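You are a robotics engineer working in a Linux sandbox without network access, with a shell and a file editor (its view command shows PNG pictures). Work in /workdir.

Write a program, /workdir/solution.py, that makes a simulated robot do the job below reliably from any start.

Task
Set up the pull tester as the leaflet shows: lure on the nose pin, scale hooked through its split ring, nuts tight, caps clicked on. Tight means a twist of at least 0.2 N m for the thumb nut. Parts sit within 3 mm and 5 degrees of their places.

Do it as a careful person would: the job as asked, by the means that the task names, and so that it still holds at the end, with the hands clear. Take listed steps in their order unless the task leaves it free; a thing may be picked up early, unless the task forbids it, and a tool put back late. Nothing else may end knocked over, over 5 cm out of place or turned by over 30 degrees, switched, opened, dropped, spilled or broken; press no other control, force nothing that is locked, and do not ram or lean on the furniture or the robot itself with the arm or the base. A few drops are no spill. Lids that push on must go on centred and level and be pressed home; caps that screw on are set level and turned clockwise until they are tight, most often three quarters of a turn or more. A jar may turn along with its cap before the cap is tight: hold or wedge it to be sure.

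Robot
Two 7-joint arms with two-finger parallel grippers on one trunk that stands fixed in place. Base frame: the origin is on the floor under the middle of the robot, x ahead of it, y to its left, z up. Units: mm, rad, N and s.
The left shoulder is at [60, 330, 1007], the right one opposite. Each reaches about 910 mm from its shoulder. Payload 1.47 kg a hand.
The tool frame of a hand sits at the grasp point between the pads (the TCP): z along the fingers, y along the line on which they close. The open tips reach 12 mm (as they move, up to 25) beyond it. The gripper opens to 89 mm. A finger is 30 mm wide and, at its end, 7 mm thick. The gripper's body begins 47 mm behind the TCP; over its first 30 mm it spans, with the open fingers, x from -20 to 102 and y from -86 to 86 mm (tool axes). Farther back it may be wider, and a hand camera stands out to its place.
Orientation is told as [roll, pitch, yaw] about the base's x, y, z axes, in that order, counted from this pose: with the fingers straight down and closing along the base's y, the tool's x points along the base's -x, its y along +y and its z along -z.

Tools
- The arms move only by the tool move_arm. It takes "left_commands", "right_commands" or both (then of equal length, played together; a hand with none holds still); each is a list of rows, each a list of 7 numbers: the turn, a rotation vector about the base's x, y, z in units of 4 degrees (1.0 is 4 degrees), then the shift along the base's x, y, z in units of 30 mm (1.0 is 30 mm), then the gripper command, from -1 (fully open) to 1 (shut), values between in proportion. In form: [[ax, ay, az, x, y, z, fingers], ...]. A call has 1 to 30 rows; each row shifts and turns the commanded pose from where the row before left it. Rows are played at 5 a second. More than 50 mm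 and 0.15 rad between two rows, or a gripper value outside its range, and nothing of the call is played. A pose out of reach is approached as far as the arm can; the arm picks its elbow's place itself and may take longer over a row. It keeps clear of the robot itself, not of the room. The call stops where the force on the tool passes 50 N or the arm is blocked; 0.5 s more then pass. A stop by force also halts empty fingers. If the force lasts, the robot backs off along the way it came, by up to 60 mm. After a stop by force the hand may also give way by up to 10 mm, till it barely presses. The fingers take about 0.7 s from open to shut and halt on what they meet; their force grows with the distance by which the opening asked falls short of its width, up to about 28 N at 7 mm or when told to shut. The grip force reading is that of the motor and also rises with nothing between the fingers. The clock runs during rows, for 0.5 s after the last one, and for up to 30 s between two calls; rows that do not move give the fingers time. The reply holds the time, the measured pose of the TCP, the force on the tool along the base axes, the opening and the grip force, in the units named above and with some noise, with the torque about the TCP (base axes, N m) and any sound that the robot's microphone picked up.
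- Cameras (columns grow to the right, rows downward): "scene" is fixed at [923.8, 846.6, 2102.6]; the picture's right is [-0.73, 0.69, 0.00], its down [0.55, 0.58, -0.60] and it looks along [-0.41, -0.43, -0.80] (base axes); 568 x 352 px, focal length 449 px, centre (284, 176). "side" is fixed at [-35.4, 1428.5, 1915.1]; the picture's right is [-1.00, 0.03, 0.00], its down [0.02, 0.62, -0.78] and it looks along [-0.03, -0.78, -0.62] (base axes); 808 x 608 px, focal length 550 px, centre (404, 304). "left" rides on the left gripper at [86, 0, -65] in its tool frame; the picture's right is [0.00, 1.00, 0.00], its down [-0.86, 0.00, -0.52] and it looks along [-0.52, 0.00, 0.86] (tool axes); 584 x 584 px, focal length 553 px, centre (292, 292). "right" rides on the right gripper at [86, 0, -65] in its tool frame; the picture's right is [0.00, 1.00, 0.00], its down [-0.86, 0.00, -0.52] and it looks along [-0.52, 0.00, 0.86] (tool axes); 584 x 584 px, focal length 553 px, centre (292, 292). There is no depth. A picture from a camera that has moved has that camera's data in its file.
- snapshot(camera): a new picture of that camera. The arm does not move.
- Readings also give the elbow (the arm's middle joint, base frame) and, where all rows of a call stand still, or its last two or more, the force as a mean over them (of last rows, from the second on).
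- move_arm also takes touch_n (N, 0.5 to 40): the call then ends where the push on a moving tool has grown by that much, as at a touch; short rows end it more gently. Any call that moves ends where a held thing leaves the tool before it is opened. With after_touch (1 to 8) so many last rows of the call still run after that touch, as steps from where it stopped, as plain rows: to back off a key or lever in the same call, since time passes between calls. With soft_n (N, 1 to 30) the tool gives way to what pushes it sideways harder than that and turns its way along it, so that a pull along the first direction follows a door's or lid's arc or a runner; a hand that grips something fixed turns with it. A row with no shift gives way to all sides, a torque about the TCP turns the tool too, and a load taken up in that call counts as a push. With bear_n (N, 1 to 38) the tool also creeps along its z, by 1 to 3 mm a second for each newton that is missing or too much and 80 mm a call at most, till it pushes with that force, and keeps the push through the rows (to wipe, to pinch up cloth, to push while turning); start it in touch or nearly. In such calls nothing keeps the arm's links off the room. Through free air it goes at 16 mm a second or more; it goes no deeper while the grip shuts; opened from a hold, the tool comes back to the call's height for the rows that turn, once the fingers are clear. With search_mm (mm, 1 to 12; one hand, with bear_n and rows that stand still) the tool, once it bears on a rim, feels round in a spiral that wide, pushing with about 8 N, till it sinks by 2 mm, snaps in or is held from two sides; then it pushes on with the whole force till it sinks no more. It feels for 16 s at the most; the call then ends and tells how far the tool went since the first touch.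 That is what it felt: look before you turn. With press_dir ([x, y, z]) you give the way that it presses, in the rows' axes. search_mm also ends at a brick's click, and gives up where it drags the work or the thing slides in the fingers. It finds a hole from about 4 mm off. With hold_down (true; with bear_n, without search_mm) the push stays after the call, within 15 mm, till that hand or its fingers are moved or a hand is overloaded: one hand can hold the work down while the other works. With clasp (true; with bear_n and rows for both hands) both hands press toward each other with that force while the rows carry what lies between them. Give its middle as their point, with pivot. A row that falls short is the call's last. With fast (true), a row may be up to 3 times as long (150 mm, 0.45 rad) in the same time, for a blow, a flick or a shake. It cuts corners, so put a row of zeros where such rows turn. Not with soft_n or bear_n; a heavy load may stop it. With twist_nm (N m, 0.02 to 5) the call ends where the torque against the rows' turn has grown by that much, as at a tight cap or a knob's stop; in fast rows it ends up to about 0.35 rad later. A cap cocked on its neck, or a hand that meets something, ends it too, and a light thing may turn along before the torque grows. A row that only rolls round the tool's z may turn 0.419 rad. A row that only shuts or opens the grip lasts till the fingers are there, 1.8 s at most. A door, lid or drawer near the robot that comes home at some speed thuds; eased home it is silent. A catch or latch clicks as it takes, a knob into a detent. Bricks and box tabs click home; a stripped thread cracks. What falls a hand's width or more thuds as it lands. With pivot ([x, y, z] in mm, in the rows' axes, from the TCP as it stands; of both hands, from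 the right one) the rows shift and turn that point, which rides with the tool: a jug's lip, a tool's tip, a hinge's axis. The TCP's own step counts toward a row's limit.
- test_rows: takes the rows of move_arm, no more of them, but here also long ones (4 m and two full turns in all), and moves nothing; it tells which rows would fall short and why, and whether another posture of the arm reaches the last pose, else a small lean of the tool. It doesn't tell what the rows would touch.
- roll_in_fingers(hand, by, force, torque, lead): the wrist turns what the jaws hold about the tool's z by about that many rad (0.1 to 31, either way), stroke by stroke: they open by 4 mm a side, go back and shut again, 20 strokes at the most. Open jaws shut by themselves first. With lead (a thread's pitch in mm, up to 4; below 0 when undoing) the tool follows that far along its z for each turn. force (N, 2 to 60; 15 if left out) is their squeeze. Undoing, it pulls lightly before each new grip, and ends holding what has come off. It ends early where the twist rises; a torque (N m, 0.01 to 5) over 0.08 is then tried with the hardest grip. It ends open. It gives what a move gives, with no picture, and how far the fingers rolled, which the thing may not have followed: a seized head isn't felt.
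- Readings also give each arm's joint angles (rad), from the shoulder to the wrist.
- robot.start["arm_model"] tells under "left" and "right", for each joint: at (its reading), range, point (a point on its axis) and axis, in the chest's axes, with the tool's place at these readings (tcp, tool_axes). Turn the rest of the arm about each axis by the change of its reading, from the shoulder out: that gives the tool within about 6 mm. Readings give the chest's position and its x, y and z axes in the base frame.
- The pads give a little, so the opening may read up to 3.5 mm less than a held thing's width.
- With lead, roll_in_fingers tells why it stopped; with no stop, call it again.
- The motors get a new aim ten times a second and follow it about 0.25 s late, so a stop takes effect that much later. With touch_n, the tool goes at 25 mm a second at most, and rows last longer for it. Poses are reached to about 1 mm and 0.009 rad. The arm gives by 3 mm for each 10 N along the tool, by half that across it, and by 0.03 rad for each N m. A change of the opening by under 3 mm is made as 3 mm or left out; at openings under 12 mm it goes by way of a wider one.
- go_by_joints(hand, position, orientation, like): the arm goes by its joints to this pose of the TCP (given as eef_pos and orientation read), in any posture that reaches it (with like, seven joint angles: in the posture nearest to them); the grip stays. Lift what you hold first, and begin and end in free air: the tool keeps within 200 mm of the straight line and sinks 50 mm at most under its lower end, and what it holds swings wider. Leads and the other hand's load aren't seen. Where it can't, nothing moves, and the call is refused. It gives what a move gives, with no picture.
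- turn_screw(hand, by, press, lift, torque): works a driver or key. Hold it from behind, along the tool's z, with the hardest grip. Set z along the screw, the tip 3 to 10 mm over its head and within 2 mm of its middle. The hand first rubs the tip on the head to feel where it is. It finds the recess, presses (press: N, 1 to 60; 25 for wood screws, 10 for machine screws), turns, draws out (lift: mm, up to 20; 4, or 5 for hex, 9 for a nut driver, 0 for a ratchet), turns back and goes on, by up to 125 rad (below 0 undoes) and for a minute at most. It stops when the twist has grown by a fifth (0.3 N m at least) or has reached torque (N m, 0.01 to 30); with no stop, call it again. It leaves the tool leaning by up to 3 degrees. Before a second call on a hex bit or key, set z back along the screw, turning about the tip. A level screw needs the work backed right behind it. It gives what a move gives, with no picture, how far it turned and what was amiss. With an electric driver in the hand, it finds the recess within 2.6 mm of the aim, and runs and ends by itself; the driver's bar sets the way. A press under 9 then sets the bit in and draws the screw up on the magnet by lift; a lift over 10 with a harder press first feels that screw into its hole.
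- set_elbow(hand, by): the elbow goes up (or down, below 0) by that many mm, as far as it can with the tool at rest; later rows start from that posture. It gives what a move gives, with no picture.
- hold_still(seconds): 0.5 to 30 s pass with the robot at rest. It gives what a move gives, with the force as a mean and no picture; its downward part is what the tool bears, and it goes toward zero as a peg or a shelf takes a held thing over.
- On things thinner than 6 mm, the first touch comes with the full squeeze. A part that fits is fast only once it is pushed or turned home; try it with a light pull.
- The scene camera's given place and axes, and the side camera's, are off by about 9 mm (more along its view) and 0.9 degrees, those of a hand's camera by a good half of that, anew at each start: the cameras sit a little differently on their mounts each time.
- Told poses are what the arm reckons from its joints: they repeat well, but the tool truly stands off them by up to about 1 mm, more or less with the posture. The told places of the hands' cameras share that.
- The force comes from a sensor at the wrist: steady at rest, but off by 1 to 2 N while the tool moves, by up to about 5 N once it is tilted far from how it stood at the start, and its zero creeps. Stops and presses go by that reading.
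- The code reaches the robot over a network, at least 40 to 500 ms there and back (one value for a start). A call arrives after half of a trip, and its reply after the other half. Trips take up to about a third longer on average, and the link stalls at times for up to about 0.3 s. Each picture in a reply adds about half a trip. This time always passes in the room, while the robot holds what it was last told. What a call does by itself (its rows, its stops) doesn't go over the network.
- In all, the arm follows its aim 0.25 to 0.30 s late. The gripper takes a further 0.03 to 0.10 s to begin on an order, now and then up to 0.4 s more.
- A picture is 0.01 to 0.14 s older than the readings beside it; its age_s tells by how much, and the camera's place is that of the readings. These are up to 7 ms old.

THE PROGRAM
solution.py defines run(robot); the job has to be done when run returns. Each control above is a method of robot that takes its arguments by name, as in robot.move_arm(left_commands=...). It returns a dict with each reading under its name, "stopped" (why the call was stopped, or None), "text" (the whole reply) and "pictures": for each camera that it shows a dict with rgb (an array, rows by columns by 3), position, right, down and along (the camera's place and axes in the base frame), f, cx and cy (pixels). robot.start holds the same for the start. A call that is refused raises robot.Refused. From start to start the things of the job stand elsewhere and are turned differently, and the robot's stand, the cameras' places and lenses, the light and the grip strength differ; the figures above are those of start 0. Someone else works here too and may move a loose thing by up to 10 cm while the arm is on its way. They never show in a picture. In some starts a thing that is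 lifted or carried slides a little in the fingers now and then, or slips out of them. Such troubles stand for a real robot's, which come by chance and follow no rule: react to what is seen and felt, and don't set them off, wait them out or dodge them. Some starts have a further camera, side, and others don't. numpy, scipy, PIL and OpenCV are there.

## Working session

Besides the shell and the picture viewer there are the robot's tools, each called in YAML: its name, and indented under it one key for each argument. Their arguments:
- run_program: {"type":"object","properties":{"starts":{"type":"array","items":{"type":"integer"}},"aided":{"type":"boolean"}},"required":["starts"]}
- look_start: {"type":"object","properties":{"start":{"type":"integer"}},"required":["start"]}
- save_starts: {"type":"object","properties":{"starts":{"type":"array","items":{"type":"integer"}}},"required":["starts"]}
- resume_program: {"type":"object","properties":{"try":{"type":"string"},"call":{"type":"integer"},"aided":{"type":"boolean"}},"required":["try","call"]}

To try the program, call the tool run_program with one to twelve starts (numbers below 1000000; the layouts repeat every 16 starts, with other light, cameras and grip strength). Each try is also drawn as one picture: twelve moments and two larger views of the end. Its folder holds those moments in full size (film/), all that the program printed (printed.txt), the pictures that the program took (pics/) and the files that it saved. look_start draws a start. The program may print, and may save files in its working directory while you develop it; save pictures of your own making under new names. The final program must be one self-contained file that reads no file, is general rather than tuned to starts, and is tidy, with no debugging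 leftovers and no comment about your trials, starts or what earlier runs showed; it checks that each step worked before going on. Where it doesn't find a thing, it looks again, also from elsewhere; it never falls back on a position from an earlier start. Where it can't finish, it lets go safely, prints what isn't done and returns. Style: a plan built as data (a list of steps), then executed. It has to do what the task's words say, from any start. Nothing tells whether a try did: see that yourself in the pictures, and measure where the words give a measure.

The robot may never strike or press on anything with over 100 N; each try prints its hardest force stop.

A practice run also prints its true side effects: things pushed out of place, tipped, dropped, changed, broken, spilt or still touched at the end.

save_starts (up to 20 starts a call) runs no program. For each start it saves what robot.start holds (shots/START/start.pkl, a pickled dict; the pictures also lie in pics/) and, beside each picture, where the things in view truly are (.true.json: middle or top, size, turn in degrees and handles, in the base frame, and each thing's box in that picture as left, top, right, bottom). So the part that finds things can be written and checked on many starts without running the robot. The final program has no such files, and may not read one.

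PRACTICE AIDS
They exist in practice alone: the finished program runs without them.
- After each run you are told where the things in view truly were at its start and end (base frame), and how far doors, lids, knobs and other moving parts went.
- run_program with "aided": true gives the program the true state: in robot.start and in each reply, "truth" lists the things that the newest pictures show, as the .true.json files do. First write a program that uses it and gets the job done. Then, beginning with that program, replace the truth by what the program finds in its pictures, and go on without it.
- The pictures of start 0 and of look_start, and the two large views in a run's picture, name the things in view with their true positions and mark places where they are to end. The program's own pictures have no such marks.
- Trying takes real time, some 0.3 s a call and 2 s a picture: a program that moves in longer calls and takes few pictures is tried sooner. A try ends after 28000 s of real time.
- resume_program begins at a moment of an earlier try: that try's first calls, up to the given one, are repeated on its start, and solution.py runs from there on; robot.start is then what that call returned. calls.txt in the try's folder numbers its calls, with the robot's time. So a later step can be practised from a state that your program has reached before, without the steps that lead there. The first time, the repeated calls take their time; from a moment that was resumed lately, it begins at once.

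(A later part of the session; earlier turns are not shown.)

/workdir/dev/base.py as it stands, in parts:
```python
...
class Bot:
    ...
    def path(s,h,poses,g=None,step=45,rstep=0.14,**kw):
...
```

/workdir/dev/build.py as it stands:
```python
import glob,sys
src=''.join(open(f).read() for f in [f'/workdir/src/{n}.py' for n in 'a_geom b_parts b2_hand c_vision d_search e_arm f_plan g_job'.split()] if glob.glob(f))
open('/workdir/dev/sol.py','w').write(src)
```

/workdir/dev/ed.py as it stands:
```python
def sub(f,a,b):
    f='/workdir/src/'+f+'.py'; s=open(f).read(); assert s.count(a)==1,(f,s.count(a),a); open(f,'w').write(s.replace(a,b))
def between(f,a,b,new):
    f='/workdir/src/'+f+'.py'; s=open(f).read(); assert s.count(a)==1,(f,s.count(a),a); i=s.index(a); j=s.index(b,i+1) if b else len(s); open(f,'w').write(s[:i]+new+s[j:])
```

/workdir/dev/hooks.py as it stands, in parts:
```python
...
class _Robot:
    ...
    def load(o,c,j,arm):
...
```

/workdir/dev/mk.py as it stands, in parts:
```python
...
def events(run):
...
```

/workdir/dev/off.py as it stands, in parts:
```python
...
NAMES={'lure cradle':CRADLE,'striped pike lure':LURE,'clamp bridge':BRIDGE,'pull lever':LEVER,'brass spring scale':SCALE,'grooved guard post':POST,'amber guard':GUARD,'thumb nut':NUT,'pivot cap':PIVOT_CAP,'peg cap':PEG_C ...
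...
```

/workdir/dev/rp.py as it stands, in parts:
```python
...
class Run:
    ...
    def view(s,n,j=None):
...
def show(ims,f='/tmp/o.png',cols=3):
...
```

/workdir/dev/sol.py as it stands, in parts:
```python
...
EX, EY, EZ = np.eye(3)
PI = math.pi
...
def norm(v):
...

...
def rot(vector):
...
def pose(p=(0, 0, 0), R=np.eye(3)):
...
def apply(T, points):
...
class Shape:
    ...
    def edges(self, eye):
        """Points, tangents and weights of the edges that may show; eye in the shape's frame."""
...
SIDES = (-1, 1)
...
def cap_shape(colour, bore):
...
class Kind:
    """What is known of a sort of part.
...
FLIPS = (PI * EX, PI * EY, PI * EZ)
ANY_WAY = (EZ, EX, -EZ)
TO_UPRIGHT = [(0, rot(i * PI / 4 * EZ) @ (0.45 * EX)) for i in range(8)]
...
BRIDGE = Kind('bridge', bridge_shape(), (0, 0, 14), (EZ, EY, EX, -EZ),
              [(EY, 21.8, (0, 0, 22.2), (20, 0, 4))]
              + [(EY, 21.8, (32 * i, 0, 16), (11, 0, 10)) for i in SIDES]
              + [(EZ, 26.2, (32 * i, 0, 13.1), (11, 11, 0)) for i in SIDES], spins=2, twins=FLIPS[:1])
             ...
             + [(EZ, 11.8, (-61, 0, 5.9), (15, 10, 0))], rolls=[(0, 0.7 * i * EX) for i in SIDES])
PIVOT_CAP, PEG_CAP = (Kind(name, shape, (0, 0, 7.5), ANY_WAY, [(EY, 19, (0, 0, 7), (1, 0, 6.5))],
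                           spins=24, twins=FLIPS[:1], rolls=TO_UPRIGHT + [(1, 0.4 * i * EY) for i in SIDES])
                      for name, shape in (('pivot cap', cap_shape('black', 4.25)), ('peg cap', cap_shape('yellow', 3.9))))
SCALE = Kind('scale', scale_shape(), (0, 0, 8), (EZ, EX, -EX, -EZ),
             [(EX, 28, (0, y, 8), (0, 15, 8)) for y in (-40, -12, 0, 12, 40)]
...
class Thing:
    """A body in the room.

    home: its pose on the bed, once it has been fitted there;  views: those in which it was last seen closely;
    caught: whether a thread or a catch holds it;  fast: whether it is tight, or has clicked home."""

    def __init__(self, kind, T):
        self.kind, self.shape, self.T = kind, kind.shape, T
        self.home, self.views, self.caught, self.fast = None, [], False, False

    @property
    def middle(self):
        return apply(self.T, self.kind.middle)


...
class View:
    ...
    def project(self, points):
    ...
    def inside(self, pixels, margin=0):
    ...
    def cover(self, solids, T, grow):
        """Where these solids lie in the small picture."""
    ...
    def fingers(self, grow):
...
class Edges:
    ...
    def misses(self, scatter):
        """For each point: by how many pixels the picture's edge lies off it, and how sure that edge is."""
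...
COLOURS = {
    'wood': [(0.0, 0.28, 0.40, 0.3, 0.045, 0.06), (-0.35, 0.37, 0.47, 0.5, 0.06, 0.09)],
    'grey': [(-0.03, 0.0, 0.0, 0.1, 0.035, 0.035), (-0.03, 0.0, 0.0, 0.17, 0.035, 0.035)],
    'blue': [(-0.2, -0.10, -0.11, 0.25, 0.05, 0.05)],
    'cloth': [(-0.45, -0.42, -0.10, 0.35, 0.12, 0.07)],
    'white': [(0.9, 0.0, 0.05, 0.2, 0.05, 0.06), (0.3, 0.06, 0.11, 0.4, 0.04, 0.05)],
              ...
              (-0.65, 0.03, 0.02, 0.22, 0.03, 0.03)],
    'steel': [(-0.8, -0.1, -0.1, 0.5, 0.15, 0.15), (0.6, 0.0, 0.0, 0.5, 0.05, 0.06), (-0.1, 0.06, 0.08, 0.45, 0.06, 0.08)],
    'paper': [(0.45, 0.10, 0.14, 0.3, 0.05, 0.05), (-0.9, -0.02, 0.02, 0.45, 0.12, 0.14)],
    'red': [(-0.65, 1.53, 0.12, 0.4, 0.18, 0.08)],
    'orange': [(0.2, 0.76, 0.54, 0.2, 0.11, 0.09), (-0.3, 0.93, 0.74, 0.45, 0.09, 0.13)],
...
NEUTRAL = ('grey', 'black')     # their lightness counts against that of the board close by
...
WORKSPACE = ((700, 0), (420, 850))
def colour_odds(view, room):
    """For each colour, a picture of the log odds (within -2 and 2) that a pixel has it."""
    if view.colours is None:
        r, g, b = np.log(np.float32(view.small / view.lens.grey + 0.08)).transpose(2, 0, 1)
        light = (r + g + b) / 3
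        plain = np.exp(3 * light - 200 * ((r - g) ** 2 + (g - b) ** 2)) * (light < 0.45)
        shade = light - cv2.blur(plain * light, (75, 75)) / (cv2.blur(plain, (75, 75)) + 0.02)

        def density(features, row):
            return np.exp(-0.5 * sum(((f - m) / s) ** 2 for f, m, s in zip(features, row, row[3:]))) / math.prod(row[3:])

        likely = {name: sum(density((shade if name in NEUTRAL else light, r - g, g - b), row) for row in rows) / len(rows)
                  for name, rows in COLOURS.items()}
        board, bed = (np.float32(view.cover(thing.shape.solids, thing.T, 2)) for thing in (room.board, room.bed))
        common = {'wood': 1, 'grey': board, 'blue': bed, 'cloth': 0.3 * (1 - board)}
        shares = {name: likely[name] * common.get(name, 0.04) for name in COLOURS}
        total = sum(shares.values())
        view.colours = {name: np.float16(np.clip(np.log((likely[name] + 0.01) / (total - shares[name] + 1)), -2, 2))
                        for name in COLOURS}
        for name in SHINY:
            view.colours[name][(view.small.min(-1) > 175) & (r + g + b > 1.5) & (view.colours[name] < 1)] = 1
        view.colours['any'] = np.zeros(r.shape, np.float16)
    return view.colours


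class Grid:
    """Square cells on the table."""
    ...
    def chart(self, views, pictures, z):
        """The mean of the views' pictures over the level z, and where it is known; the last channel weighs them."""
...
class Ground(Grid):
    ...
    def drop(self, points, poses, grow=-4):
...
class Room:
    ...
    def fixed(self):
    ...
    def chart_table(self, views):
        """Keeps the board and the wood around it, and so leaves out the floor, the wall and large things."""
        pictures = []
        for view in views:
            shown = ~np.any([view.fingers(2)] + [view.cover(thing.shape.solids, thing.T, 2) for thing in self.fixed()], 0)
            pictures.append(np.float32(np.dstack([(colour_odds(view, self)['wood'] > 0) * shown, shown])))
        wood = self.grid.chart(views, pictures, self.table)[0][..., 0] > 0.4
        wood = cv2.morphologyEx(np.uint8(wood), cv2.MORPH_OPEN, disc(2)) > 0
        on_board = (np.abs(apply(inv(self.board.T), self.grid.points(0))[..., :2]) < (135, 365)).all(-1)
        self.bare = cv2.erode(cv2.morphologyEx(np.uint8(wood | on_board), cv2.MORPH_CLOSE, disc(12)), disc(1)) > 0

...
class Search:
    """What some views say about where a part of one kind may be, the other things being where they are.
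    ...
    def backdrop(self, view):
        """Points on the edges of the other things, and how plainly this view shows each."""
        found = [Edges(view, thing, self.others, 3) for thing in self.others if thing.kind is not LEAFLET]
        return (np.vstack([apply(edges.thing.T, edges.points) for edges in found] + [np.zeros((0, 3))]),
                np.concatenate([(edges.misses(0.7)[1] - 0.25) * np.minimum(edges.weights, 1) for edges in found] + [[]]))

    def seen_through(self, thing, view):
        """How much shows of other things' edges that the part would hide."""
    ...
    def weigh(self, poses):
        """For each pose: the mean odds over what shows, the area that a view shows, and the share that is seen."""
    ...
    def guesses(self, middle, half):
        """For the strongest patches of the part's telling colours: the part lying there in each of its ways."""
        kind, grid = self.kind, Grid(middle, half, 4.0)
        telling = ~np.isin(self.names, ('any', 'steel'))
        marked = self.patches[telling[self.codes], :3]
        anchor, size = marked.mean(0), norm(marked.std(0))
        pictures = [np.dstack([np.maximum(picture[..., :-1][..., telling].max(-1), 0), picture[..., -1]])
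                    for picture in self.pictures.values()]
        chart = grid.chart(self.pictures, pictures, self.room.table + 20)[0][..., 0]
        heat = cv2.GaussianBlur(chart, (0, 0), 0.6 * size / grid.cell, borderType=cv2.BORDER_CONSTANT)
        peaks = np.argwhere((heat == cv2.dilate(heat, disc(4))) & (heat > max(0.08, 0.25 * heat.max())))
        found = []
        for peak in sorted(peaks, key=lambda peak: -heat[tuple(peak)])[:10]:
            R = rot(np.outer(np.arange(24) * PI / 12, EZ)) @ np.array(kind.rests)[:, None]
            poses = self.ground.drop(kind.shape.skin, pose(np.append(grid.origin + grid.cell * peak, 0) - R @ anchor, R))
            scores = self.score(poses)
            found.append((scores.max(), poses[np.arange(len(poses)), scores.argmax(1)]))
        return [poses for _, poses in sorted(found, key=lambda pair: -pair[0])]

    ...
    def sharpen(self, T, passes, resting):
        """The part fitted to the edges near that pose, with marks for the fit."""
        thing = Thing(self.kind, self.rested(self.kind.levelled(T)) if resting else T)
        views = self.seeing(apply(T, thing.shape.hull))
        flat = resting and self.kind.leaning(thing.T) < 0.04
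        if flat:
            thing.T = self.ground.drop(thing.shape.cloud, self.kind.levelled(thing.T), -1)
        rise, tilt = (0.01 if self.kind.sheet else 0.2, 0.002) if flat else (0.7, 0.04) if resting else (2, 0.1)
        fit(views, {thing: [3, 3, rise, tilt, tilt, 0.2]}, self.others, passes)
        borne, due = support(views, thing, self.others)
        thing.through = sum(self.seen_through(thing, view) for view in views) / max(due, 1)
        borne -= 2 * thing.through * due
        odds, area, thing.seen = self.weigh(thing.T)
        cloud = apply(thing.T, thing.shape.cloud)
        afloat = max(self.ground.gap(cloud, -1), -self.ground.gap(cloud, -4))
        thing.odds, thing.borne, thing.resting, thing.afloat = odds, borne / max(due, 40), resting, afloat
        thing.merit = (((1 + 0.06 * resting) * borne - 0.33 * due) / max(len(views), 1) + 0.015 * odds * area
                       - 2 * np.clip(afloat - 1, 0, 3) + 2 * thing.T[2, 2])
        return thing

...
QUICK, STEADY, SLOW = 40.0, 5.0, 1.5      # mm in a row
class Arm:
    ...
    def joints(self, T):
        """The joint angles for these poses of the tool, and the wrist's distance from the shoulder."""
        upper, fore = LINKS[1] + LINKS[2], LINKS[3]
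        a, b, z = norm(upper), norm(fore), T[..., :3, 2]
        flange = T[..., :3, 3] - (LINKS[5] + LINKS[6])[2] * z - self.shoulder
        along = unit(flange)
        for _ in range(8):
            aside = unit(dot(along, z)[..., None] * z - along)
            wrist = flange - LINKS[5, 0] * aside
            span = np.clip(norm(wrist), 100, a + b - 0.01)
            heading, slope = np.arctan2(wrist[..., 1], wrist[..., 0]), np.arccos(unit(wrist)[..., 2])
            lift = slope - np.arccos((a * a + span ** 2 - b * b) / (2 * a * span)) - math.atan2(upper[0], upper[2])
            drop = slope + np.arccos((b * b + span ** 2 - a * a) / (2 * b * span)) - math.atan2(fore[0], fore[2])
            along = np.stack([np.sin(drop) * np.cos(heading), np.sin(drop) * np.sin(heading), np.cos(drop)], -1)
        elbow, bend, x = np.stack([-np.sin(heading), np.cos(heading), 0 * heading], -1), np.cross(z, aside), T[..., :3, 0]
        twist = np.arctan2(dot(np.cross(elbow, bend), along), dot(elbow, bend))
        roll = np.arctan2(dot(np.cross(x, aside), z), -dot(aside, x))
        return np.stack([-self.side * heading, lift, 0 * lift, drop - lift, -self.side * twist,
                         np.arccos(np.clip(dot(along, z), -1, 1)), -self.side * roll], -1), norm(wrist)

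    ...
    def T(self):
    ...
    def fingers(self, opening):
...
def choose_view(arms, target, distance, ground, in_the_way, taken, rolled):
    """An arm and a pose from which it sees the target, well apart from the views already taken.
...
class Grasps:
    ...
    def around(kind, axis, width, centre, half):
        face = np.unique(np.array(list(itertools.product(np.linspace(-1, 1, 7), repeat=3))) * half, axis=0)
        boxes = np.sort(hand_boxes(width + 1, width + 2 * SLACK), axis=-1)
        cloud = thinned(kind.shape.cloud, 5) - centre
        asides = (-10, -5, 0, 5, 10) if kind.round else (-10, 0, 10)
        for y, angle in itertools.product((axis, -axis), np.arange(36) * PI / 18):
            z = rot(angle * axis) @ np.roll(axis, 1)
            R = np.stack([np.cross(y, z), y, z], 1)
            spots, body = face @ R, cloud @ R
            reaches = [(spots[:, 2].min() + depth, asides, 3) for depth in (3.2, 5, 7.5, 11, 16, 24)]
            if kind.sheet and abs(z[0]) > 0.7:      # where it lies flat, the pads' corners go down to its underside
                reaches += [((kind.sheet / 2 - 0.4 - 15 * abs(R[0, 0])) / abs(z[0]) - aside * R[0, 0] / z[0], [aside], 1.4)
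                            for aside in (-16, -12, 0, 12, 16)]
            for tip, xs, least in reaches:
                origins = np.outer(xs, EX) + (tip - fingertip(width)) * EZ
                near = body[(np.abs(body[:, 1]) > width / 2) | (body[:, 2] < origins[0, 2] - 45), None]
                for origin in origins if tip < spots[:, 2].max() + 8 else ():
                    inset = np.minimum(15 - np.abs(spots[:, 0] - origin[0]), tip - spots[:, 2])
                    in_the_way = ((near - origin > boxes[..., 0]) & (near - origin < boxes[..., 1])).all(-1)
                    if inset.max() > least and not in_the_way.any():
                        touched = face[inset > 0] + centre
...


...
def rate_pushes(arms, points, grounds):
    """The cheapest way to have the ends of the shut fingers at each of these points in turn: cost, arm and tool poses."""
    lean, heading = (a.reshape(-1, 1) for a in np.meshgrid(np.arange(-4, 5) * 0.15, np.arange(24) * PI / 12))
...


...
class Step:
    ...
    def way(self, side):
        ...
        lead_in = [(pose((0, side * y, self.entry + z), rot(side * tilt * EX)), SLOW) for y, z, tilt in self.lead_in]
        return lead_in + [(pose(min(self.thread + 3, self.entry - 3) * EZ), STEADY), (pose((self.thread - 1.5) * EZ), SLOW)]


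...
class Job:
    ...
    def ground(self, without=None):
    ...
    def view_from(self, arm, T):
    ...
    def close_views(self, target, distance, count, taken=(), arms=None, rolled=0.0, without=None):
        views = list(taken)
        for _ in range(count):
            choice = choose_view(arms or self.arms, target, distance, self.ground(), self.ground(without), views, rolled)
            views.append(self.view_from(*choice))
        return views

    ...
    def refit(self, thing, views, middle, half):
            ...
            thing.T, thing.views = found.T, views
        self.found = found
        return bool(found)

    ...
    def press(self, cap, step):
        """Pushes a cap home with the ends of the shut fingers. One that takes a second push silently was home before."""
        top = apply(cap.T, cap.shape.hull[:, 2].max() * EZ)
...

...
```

```bash
cd /workdir && cp -r src data/src_016pre && cd dev && python3 - <<'EOF'
from ed import *
sub('g_job',"        self.found = found\n","")
sub('d_search',"""        thing.through = sum(self.seen_through(thing, view) for view in views) / max(due, 1)
        borne -= 2 * thing.through * due
        odds, area, thing.seen = self.weigh(thing.T)
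""","""        borne -= 2 * sum(self.seen_through(thing, view) for view in views)
        odds, area, _ = self.weigh(thing.T)
""")
sub('d_search',"thing.odds, thing.borne, thing.resting, thing.afloat = odds, borne / max(due, 40), resting, afloat","thing.odds, thing.borne, thing.resting = odds, borne / max(due, 40), resting")
sub('b_parts','''    caught: whether a thread or a catch holds it;  fast: whether it is tight, or has clicked home."""
''','''    caught: whether a thread or a catch holds it;  fast: whether it is tight, or has clicked home.
    A search marks it with `odds` for its colours, the share of its edges that is `borne` out, and a `merit` in all;
    resting: whether the search took it to lie as its weight would have it."""
''')
sub('b_parts',"        self.home, self.views, self.caught, self.fast = None, [], False, False\n","        self.home, self.views, self.caught, self.fast = None, [], False, False\n        self.odds, self.borne, self.merit, self.resting = 0.0, 0.0, 0.0, False\n")
sub('b_parts',"""PIVOT_CAP, PEG_CAP = (Kind(name, shape, (0, 0, 7.5), ANY_WAY, [(EY, 19, (0, 0, 7), (1, 0, 6.5))],
                           spins=24, twins=FLIPS[:1], rolls=TO_UPRIGHT + [(1, 0.4 * i * EY) for i in SIDES])
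                      for name, shape in (('pivot cap', cap_shape('black', 4.25)), ('peg cap', cap_shape('yellow', 3.9))))
""","""PIVOT_CAP, PEG_CAP = (Kind(name, cap_shape(colour, bore), (0, 0, 7.5), ANY_WAY, [(EY, 19, (0, 0, 7), (1, 0, 6.5))],
                           spins=24, twins=FLIPS[:1], rolls=TO_UPRIGHT + [(1, 0.4 * i * EY) for i in SIDES])
                      for name, colour, bore in (('pivot cap', 'black', 4.25), ('peg cap', 'yellow', 3.9)))
""")
sub('d_search',"""    'steel': [(-0.8, -0.1, -0.1, 0.5, 0.15, 0.15), (0.6, 0.0, 0.0, 0.5, 0.05, 0.06), (-0.1, 0.06, 0.08, 0.45, 0.06, 0.08)],
""","""    'steel': [(-0.8, -0.1, -0.1, 0.5, 0.15, 0.15), (0.6, 0.0, 0.0, 0.5, 0.05, 0.06),
              (-0.1, 0.06, 0.08, 0.45, 0.06, 0.08)],
""")
sub('d_search',"""        def density(features, row):
            return np.exp(-0.5 * sum(((f - m) / s) ** 2 for f, m, s in zip(features, row, row[3:]))) / math.prod(row[3:])

        likely = {name: sum(density((shade if name in NEUTRAL else light, r - g, g - b), row) for row in rows) / len(rows)
                  for name, rows in COLOURS.items()}
""","""        def density(name, row):
            features = zip((shade if name in NEUTRAL else light, r - g, g - b), row, row[3:])
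            return np.exp(-0.5 * sum(((f - mean) / spread) ** 2 for f, mean, spread in features)) / math.prod(row[3:])

        likely = {name: sum(density(name, row) for row in rows) / len(rows) for name, rows in COLOURS.items()}
""")
sub('d_search',"""            shown = ~np.any([view.fingers(2)] + [view.cover(thing.shape.solids, thing.T, 2) for thing in self.fixed()], 0)
""","""            covers = [view.cover(thing.shape.solids, thing.T, 2) for thing in self.fixed()]
            shown = ~np.any([view.fingers(2), *covers], axis=0)
""")
sub('d_search',"""        return (np.vstack([apply(edges.thing.T, edges.points) for edges in found] + [np.zeros((0, 3))]),
                np.concatenate([(edges.misses(0.7)[1] - 0.25) * np.minimum(edges.weights, 1) for edges in found] + [[]]))
""","""        points = [apply(edges.thing.T, edges.points) for edges in found]
        plainness = [(edges.misses(0.7)[1] - 0.25) * np.minimum(edges.weights, 1) for edges in found]
        return np.vstack([np.zeros((0, 3)), *points]), np.concatenate([[], *plainness])
""")
sub('d_search',"""        found = []
        for peak in sorted(peaks, key=lambda peak: -heat[tuple(peak)])[:10]:
            R = rot(np.outer(np.arange(24) * PI / 12, EZ)) @ np.array(kind.rests)[:, None]
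            poses = self.ground.drop(kind.shape.skin, pose(np.append(grid.origin + grid.cell * peak, 0) - R @ anchor, R))
""","""        found, R = [], rot(np.outer(np.arange(24) * PI / 12, EZ)) @ np.array(kind.rests)[:, None]
        for peak in sorted(peaks, key=lambda peak: -heat[tuple(peak)])[:10]:
            spot = np.append(grid.origin + grid.cell * peak, 0)
            poses = self.ground.drop(kind.shape.skin, pose(spot - R @ anchor, R))
""")
sub('e_arm',"""        elbow, bend, x = np.stack([-np.sin(heading), np.cos(heading), 0 * heading], -1), np.cross(z, aside), T[..., :3, 0]
""","""        elbow = np.stack([-np.sin(heading), np.cos(heading), 0 * heading], -1)
        bend, x = np.cross(z, aside), T[..., :3, 0]
""")
sub('f_plan',"""                reaches += [((kind.sheet / 2 - 0.4 - 15 * abs(R[0, 0])) / abs(z[0]) - aside * R[0, 0] / z[0], [aside], 1.4)
                            for aside in (-16, -12, 0, 12, 16)]
""","""                deepest = (kind.sheet / 2 - 0.4 - 15 * abs(R[0, 0])) / abs(z[0])
                reaches += [(deepest - aside * R[0, 0] / z[0], [aside], 1.4) for aside in (-16, -12, 0, 12, 16)]
""")
sub('f_plan','''"""The cheapest way to have the ends of the shut fingers at each of these points in turn: cost, arm and tool poses."""''','''"""The cheapest way to have the ends of the shut fingers at these points in turn: cost, arm and tool poses."""''')
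sub('g_job',"""        return lead_in + [(pose(min(self.thread + 3, self.entry - 3) * EZ), STEADY), (pose((self.thread - 1.5) * EZ), SLOW)]
""","""        nearly, home = pose(min(self.thread + 3, self.entry - 3) * EZ), pose((self.thread - 1.5) * EZ)
        return [*lead_in, (nearly, STEADY), (home, SLOW)]
""")
sub('g_job',"""            choice = choose_view(arms or self.arms, target, distance, self.ground(), self.ground(without), views, rolled)
            views.append(self.view_from(*choice))
""","""            grounds = self.ground(), self.ground(without)
            views.append(self.view_from(*choose_view(arms or self.arms, target, distance, *grounds, views, rolled)))
""")
sub('g_job','''"""Pushes a cap home with the ends of the shut fingers. One that takes a second push silently was home before."""''','''"""Pushes a cap home with the ends of the shut fingers. One that takes two pushes silently was home before."""''')
EOF
cd .. && python3 dev/build.py && awk 'length>120 {print FILENAME": "FNR": "length}' src/*.py; grep -n "through\|afloat\|\.seen\|\.found" dev/*.py | grep -v "^dev/sol" | cut -c1-140 | head; sed -n 1,45p runs/015_start45/mylog.txt | cut -c1-150
```

```text
dev/ga_set.py:12:            if d>8 or t.borne<.5: out.append('    %s %.1f/%.2f/%.1f %s'%('PHANTOM' if d>8 else 'weak',t.odds,t.borne,t.aflo
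dev/refit_set.py:22:        ok=j.refit(t,V,m,h); s=cmp(t) if ok else 'LOST '+t.kind.name+' '+str(m.round()); f=j.found
dev/refit_set.py:24:        out.append((run,last,first,t.kind.name,bool(bad),s,f and (f.odds,f.borne,f.through,f.afloat),bool(there)))
0 0s 1c cwd /workdir/runs/015_start45 [373.3, 117.8, 1089.4]
54 100s 92c found cradle [705. 226. 756.] 1.8/0.74
54 100s 92c found scale [ 650. -447.  754.] 1.6/0.70
54 100s 92c found lever [ 617. -316.  757.] 0.8/0.63
54 100s 92c found lure [484.  47. 751.] 1.3/0.60
54 100s 92c found guard [ 570. -205.  781.] 1.3/0.51
54 100s 92c found post [575. -60. 780.] 1.9/0.69
54 100s 92c found post [ 584. -180.  761.] 1.2/0.50
54 100s 92c found thumb nut [555. 261. 759.] 1.2/0.73
54 100s 92c found thumb nut [515. -51. 753.] 1.3/0.59
54 100s 92c found peg cap [ 794. -394.  747.] 0.6/0.70
54 100s 92c found pivot cap [ 512. -172.  749.] 1.7/0.53
54 100s 92c lens [array([  1.1,   4.4, -11.9,   2.3,  -1.8,  -3.2,  -0.1,   0.5,  -0.1]), array([-1.3,  4.2, -7. ,  2.2, -6.8,  6.3,  0.1, -0.5,  0.1]
54 100s 92c  ===== cradle
54 100s 92c  SWEEP ['bridge']
80 170s 96c  found bridge [690. 157. 764.] -0.6/0.77
86 180s 98c  bed moved [ 0.32 -0.86  0.08 -0.06] now [705.5  -57.24 764.11]
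86 180s 99c  refit cradle at [704.9 225.4 758.2] tilt 0.1 /0 err [-0.1  0.4  0.2] dyaw 0 moved 0.6
86 180s 99c  carry left w 56 lean 10>10 tip [-0.2  0.   7. ] last
100 211s 101c  bed moved [-1.83  0.66  0.01 -0.33] now [703.67 -56.59 764.12]
100 211s 101c  load slid [ 0.4 -0.2  0.5] [ 0.1 -0.3 -0.1] off [ 1.9 -0.3 57.5] [0.  0.2 0.1]
104 219s 101c  bed moved [ 1.28  0.3  -0.    0.43] now [704.96 -56.3  764.12]
104 219s 101c  load slid [-0.  0. -0.] [ 0. -0.  0.] off [ 0.4 -0.4 -0.8] [-0.   0.2 -0.3]
113 233s 104c  refit cradle at [705.3  50.2 772.1] tilt 0.1 /0 err [0.3 0.2 0.1] dyaw -0 moved 0.5
113 233s 104c  sits? off [ 0.4 -0.5 -0.4] [ 0.1 -0.1 -0.2]
113 233s 104c  ===== lure
119 244s 107c  refit lure at [495.6  44.  752.3] tilt 5.8 /6 err [-0.4  1.   0.3] dyaw 1 moved 1.2
119 244s 107c  carry left w 27.6 lean 6>-0 tip [ 0. 23. -2.] last
131 273s 108c  load slid [-0.2 -0.1  0.1] [0.8 0.1 0.3] off [ 0.2  0.6 17.3] [-0.3 -0.5 -0.5]
135 280s 109c  load slid [ 0.2 -0.  -0.2] [-1. -0.  0.] off [ 0.9 -0.2  0.6] [-0.  1. -0.]
144 294s 111c  refit lure at [705.6  48.  785. ] tilt 0.3 /0 err [-0.4  1.  -0. ] dyaw 0 moved 0.5
144 294s 112c  sits? off [0.6 0.1 0.1] [ 0.2 -0.2  0.2]
144 294s 112c  ===== bridge
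150 304s 114c  refit bridge at [690.1 156.5 763.2] tilt 0.1 /0 err [0.1 0.5 0.2] dyaw 0 moved 0.2
150 304s 115c  carry left w 21.8 lean 10>10 tip [ 0.   0.  22.1] last
162 329s 116c  load slid [-0.2 -0.2  0.5] [-0.  -0.2 -0.1] off [-0.3  0.3 45.1] [ 0.1  0.1 -0. ]
166 337s 117c  load slid [-0.1 -0.   0.1] [-0.1  0.1 -0. ] off [ 0.   0.  -0.5] [-0.1 -0.1  0.1]
175 353s 120c  refit bridge at [705.2  50.8 789.5] tilt 0.2 /0 err [0.2 0.8 0.5] dyaw 0 moved 1.2
175 353s 120c  sits? off [ 0.5 -0.2  0.3] [ 0.2 -0.1  0.1]
175 353s 120c  ===== far nut
181 363s 125c  refit thumb nut at [516.5 -50.2 750.9] tilt 47.1 /47 err [-0.5  0.8 -0.1] dyaw 0 moved 0.4
181 363s 127c  carry left w 25.5 lean -7>40 tip [-9.6  0.  13. ] last
193 399s 129c  load slid [ 0.  -0.1  0.4] [0.  0.1 0. ] off [ 0.2  0.5 19.3] [-0.1  0.2 -0. ]
197 406s 129c  load slid [-0.1 -0.1  0.1] [-0.   0.1 -0. ] off [-0.4 -0.2  5.8] [ 0.2 -0.2 -0. ]
206 420s 133c  refit thumb nut at [736.6  51.2 816. ] tilt 1.3 /0 err [-0.4  1.2  1. ] dyaw 0 moved 1.1
```

```bash
cd /workdir && ./dev/x 400 <<'EOF'
r=Run('015_start45',160)
e,j,V,_=r.load('gather',54)
T=pose((690.1,156.5,750.1),rot(0*EZ))
e2=r.ev('plan',150); T=[t for t in e2['state']['things'] if t[0]=='bridge'][0][1]
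th=Thing(BRIDGE,T); ims=[]
V+= [r.view(k) for k in r.ev('refit',150)['views']]
for v in V:
    p=v.project(th.middle)
    if v.inside(p,30):
        o=colour_odds(v,j.room)
        P=apply(T,BRIDGE.shape.patches[:,:3]); top=BRIDGE.shape.patches[:,5]>.5
        u,w=(v.project(P[top])/2).astype(int).T.clip(0,291)
        c=np.median(v.small[w,u],0); R,G,B=np.log(c/v.lens.grey+.08)
        print(v.n,c,v.lens.grey,'feat %.2f %.2f %.2f'%((R+G+B)/3,R-G,G-B),{k:round(float(np.mean(x[w,u])),1) for k,x in o.items() if np.mean(x[w,u])>-1 or k=='orange'})
        ims.append(cv2.resize(v.rgb[:,:,::-1],(400,400)))
show(ims,cols=4)
EOF
```

```text
11 [255.  171.5 106. ] [148. 143. 140.] feat 0.22 0.34 0.42 {'wood': 1.7, 'orange': -1.6, 'any': 0.0}
14 [255.  154.   87.5] [148. 143. 140.] feat 0.13 0.44 0.50 {'wood': 1.4, 'orange': -1.2, 'any': 0.0}
147 [254.  144.5  84. ] [148. 143. 140.] feat 0.10 0.50 0.47 {'wood': 0.2, 'orange': -0.2, 'amber': -0.6, 'any': 0.0}
150 [255. 100.  37.] [148. 143. 140.] feat -0.24 0.84 0.82 {'orange': 1.5, 'amber': 1.7, 'any': 0.0}
```

View /tmp/o.png

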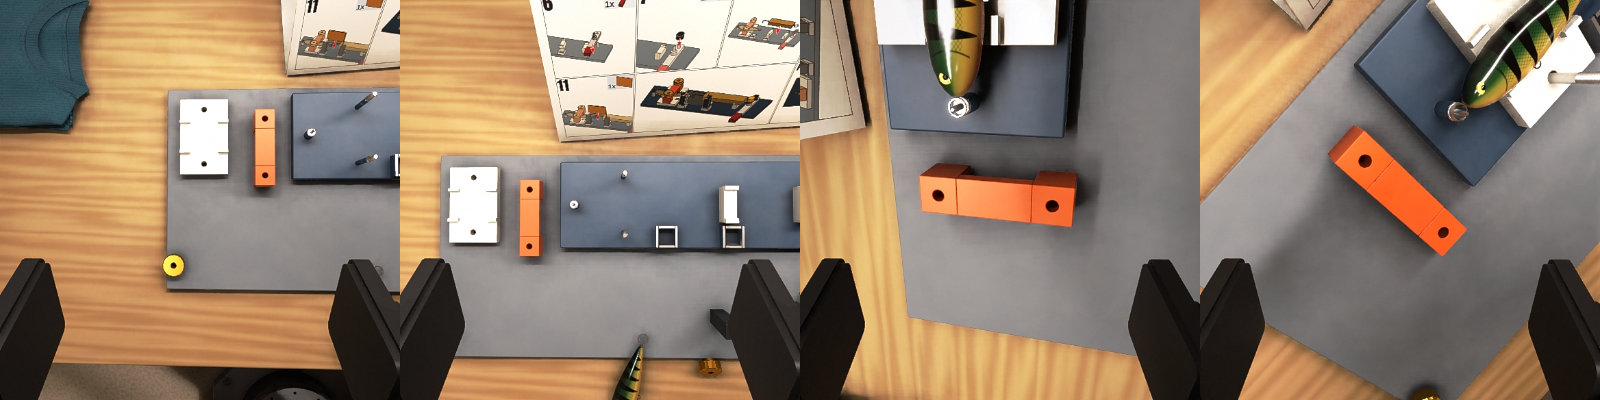

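```bash
cd /workdir && cat dev/ga_set.py dev/refit_set.py; ls runs
```

```text
from refit_set import *
RUNS=[os.path.basename(p) for p in sorted(glob.glob('/workdir/runs/01[3-9]_*')+glob.glob('/workdir/runs/02*_*')) if os.path.exists(p+'/events.pkl')]
def one(run,first=True):
    r=Run(run,70 if first else 10**9); out=[]
    for e in r.E:
        if e['what']!='gather' or (e['args'] and first): continue
        j,V=load(r,run,e); c=len(j.room.things); t0=time.time(); j.gather(V,*e['args'])
        out.append('%s %d %.0fs missing %s'%(run,e['state']['n'],time.time()-t0,[k.name for k in j.missing()]))
        for t in j.room.things[c:]:
            s=cmp(t); h=t.shape.hull; c=apply(t.T,(h.max(0)+h.min(0))/2)
            d=min([norm(c-x['centre']) for x in D.truth if NAMES.get(x['name']) is t.kind],default=99)
            if d>8 or t.borne<.5: out.append('    %s %.1f/%.2f/%.1f %s'%('PHANTOM' if d>8 else 'weak',t.odds,t.borne,t.afloat,s))
        if first: break
    return out
if __name__=='__main__':
    with mp.Pool(2) as p:
        for o in p.imap(one,sys.argv[1:] or RUNS): print('\n'.join(o),flush=True)
from rp import *
import multiprocessing as mp
def load(r,run,e):
    j=r.job(e); f='/tmp/cal_%s.pkl'%run
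    if os.path.exists(f) and run.startswith('013'):
        lens,table=pickle.load(open(f,'rb'))
        for a,l in zip(j.arms,lens): a.lens=l
        dz=table-j.room.table
        for t in j.room.things: t.T[2,3]+=dz
        j.room.table=table
    V=[r.view(n) for n in e['views']]
    D.truth=list({(t['name'],tuple(t['centre'])):t for v in V for t in v.truth}.values())
    return j,V
def one(run,kinds=None,upto=10**9):
    r=Run(run,upto); out=[]; last=None
    for e in r.E:
        if e['what']!='refit': continue
        first=e['state']['n']!=last; last=e['state']['n']
        if kinds and e['state']['things'][e['thing']][0] not in kinds: continue
        j,V=load(r,run,e); t=j.room.things[e['thing']]; m,h=e['args']
        there=[x for x in D.truth if NAMES.get(x['name']) is t.kind and np.abs(x['centre']-m)[:2].max()<h[0]]
        ok=j.refit(t,V,m,h); s=cmp(t) if ok else 'LOST '+t.kind.name+' '+str(m.round()); f=j.found
        bad=('BAD' in s) or (not ok and there)
        out.append((run,last,first,t.kind.name,bool(bad),s,f and (f.odds,f.borne,f.through,f.afloat),bool(there)))
    return out
def main(runs,kinds=None,all=False):
    with mp.Pool(2) as p: R=sum(p.starmap(one,[(r,kinds,520 if r=='014_start39' else 10**9) for r in runs],1),[])
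    pickle.dump(R,open('/tmp/refits.pkl','wb'))
    for run,n,first,k,bad,s,q,there in R:
        if bad or all: print(run[:3],run[9:],n,'*' if first else ' ',s,q and np.round(q,2))
    print(len(R),'cases',sum(x[4] for x in R if x[2]),'bad of the first',sum(x[4] for x in R if not x[2]),'bad of the others')
R13=['013_start%d'%i for i in (8,14,5,12,0,11)]
R14=['014_start%d'%i for i in (46,36,35,33,34,41,39,13)]
002_start1
003_start1
004_start1
005_start5
006_start5
007_start21
007_start5
007_start7
007_start8
008_start5
009_start0
009_start1
009_start10
009_start2
009_start3
009_start4
009_start6
009_start7
009_start8
009_start9
010_start0
011_start0
011_start11
011_start13
011_start8
012_start0
013_start0
013_start11
013_start12
013_start14
013_start5
013_start8
014_start13
014_start33
014_start34
014_start35
014_start36
014_start39
014_start41
014_start46
015_start22
015_start26
015_start31
015_start37
015_start40
015_start44
015_start45
015_start48
```

```bash
cd /workdir && cat > dev/col_set.py <<'EOF'
from refit_set import *
RUNS=[os.path.basename(p) for p in sorted(glob.glob('/workdir/runs/01[4-9]_*')+glob.glob('/workdir/runs/02*_*')) if os.path.exists(p+'/events.pkl')]
def one(run):
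    r=Run(run); out=[]
    g=[e for e in r.E if e['what']=='gather'][0]; j,V=load(r,run,g); truth=D.truth
    seen=[]
    for e in r.E:
        if e['what']!='plan': continue
        k,T,_=e['state']['things'][e['thing']]; th=Thing(KINDS[k],T); h=th.shape.hull; c=apply(T,(h.max(0)+h.min(0))/2)
        if any(NAMES.get(x['name']) is th.kind and norm(c-x['centre'])<3 for x in truth) and not any(norm(c-s)<5 for s in seen):
            seen.append(c); S=Search(th.kind,V,j.room,j.room.things); o,a,_=S.weigh(T)
            grid=Grid(*WORKSPACE,4.0); telling=~np.isin(S.names,('any','steel'))
            pics=[np.dstack([np.maximum(p[...,:-1][...,telling].max(-1),0),p[...,-1]]) for p in S.pictures.values()]
            ch=grid.chart(S.pictures,pics,j.room.table+20)[0][...,0]
            out.append((run,k,float(o),float(ch.sum())))
    return out
if __name__=='__main__':
    with mp.Pool(2) as p: R=sum(p.map(one,RUNS,1),[])
    for k in sorted({x[1] for x in R}):
        L=sorted([x for x in R if x[1]==k],key=lambda x:x[2])
        print('%-10s mean %.2f clutter %.0f/%.0f'%(k,np.mean([x[2] for x in L]),np.mean([x[3] for x in L]),np.max([x[3] for x in L])),' '.join('%s:%.1f'%(x[0][9:],x[2]) for x in L[:6]))
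EOF
cd dev && sed -i 's/,f=j.found//; s/; f=j.found//; s/f and (f.odds,f.borne,f.through,f.afloat)/None/' refit_set.py && sed -i 's#%.1f/%.2f/%.1f %s#%.1f/%.2f %s#; s/t.odds,t.borne,t.afloat,s/t.odds,t.borne,s/' ga_set.py && grep -n "KINDS\|NAMES" off.py rp.py | head -3; sed -i 's/^cmp=_cmp; D=_D/cmp=_cmp; D=_D; NAMES=_NAMES; KINDS=_KINDS/' rp.py; time timeout 550 python3 col_set.py
```

```text
off.py:8:NAMES={'lure cradle':CRADLE,'striped pike lure':LURE,'clamp bridge':BRIDGE,'pull lever':LEVER,'brass spring scale':SCALE,'grooved guard post':POST,'amber guard':GUARD,'thumb nut':NUT,'pivot cap':PIVOT_CAP,'peg cap':PEG_CAP,'pull tester bed':BED,'tester board':BOARD,'pull tester leaflet':LEAFLET}
off.py:21:    k=NAMES[t['name']]; R=rot(np.radians(t['yaw']+90)*EZ); th=Thing(k,pose(t['centre']-R@bbc(k),R)); th.t=t; return th
bridge     mean 1.57 clutter 249/280 45:-1.0 34:1.6 41:1.6 26:1.7 35:1.7 37:1.8
cradle     mean 1.93 clutter 1117/1238 45:1.8 44:1.8 26:1.9 36:1.9 40:1.9 33:1.9
guard      mean 1.06 clutter 175/259 33:0.5 31:0.7 34:0.9 48:1.0 35:1.0 13:1.1
lever      mean 1.25 clutter 104/111 45:0.8 35:1.1 33:1.1 37:1.2 41:1.2 46:1.2
lure       mean 1.08 clutter 765/1632 34:0.9 46:1.0 48:1.0 35:1.0 31:1.0 26:1.0
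peg cap    mean 1.47 clutter 362/497 45:0.6 46:0.8 41:1.4 40:1.4 26:1.5 33:1.6
pivot cap  mean 1.56 clutter 1219/1971 37:0.9 33:1.1 41:1.2 40:1.3 39:1.4 48:1.6
post       mean 1.77 clutter 1202/1971 37:1.0 35:1.2 22:1.2 36:1.4 33:1.6 48:1.7
scale      mean 1.50 clutter 1005/1920 35:1.3 44:1.3 36:1.4 40:1.4 26:1.5 31:1.5
thumb nut  mean 1.35 clutter 695/839 36:0.9 26:1.0 26:1.0 40:1.1 35:1.1 33:1.2
real	0m44.766s
user	0m45.110s
sys	0m32.908s
```

```bash
cd /workdir/dev && python3 - <<'EOF'
from ed import *
sub('d_search',"""            features = zip((shade if name in NEUTRAL else light, r - g, g - b), row, row[3:])
""","""            redness = np.where(view.small[..., 0] > 248, np.maximum(r - g, row[1]), r - g)      # red burns out first
            features = zip((shade if name in NEUTRAL else light, redness, g - b), row, row[3:])
""")
sub('d_search',"common = {'wood': 1, 'grey'","common = {'wood': 1 - 0.9 * board, 'grey'")
EOF
python3 build.py; time timeout 550 python3 col_set.py
```

```text
bridge     mean 1.72 clutter 266/321 45:1.1 34:1.6 41:1.6 26:1.7 35:1.7 37:1.8
cradle     mean 1.93 clutter 1116/1238 45:1.8 44:1.8 26:1.9 36:1.9 40:1.9 33:1.9
guard      mean 1.23 clutter 185/272 33:0.7 31:1.0 48:1.1 34:1.1 35:1.2 13:1.3
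lever      mean 1.25 clutter 104/111 45:0.8 35:1.1 33:1.1 37:1.2 41:1.2 46:1.2
lure       mean 1.12 clutter 862/1716 46:1.0 34:1.0 48:1.0 35:1.0 31:1.1 37:1.1
peg cap    mean 1.54 clutter 369/500 46:0.8 41:1.4 40:1.4 45:1.5 33:1.6 26:1.6
pivot cap  mean 1.57 clutter 1240/1994 37:0.9 33:1.1 41:1.2 40:1.3 39:1.4 48:1.6
post       mean 1.77 clutter 1221/1994 37:1.0 35:1.2 22:1.2 36:1.4 33:1.6 48:1.7
scale      mean 1.51 clutter 1015/1929 44:1.3 35:1.4 36:1.4 26:1.4 40:1.5 46:1.5
thumb nut  mean 1.36 clutter 689/823 36:0.9 26:1.0 26:1.0 33:1.1 40:1.1 45:1.1
real	0m27.312s
user	0m42.553s
sys	0m8.315s
```

```bash
cd /workdir/dev && time timeout 570 python3 ga_set.py 015_start45 015_start37 014_start33 014_start46 014_start36 015_start31 014_start35 013_start14 015_start26 014_start41 2>&1 | cut -c1-150
```

```text
015_start45 54 69s missing []
    PHANTOM 1.2/0.49 post at [ 583.8 -180.1  762.7] tilt 89.3 /0 err [-16.2 -13.1 -17.3] dyaw 96 BAD
015_start37 54 24s missing []
014_start33 54 33s missing []
014_start46 54 35s missing []
    weak 1.0/0.46 lure at [506.5 324.4 752.7] tilt 10.1 /15 err [-0.5  0.4  0.7] dyaw 0 BAD
014_start36 54 21s missing []
015_start31 54 17s missing []
014_start35 54 34s missing []
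013_start14 54 22s missing []
015_start26 54 22s missing []
014_start41 54 19s missing []
real	2m30.291s
user	4m50.571s
sys	0m4.834s
```

```bash
cd /workdir && cp -r src data/src_016 && rm -rf data/src_016pre && X="_MAXT=2800; _MAXREAL=6000; _MAXSB=6" python3 dev/mk.py && df -h /workdir | tail -1
```

```text
/dev/vda        252G  5.7G   76G   7% /
```

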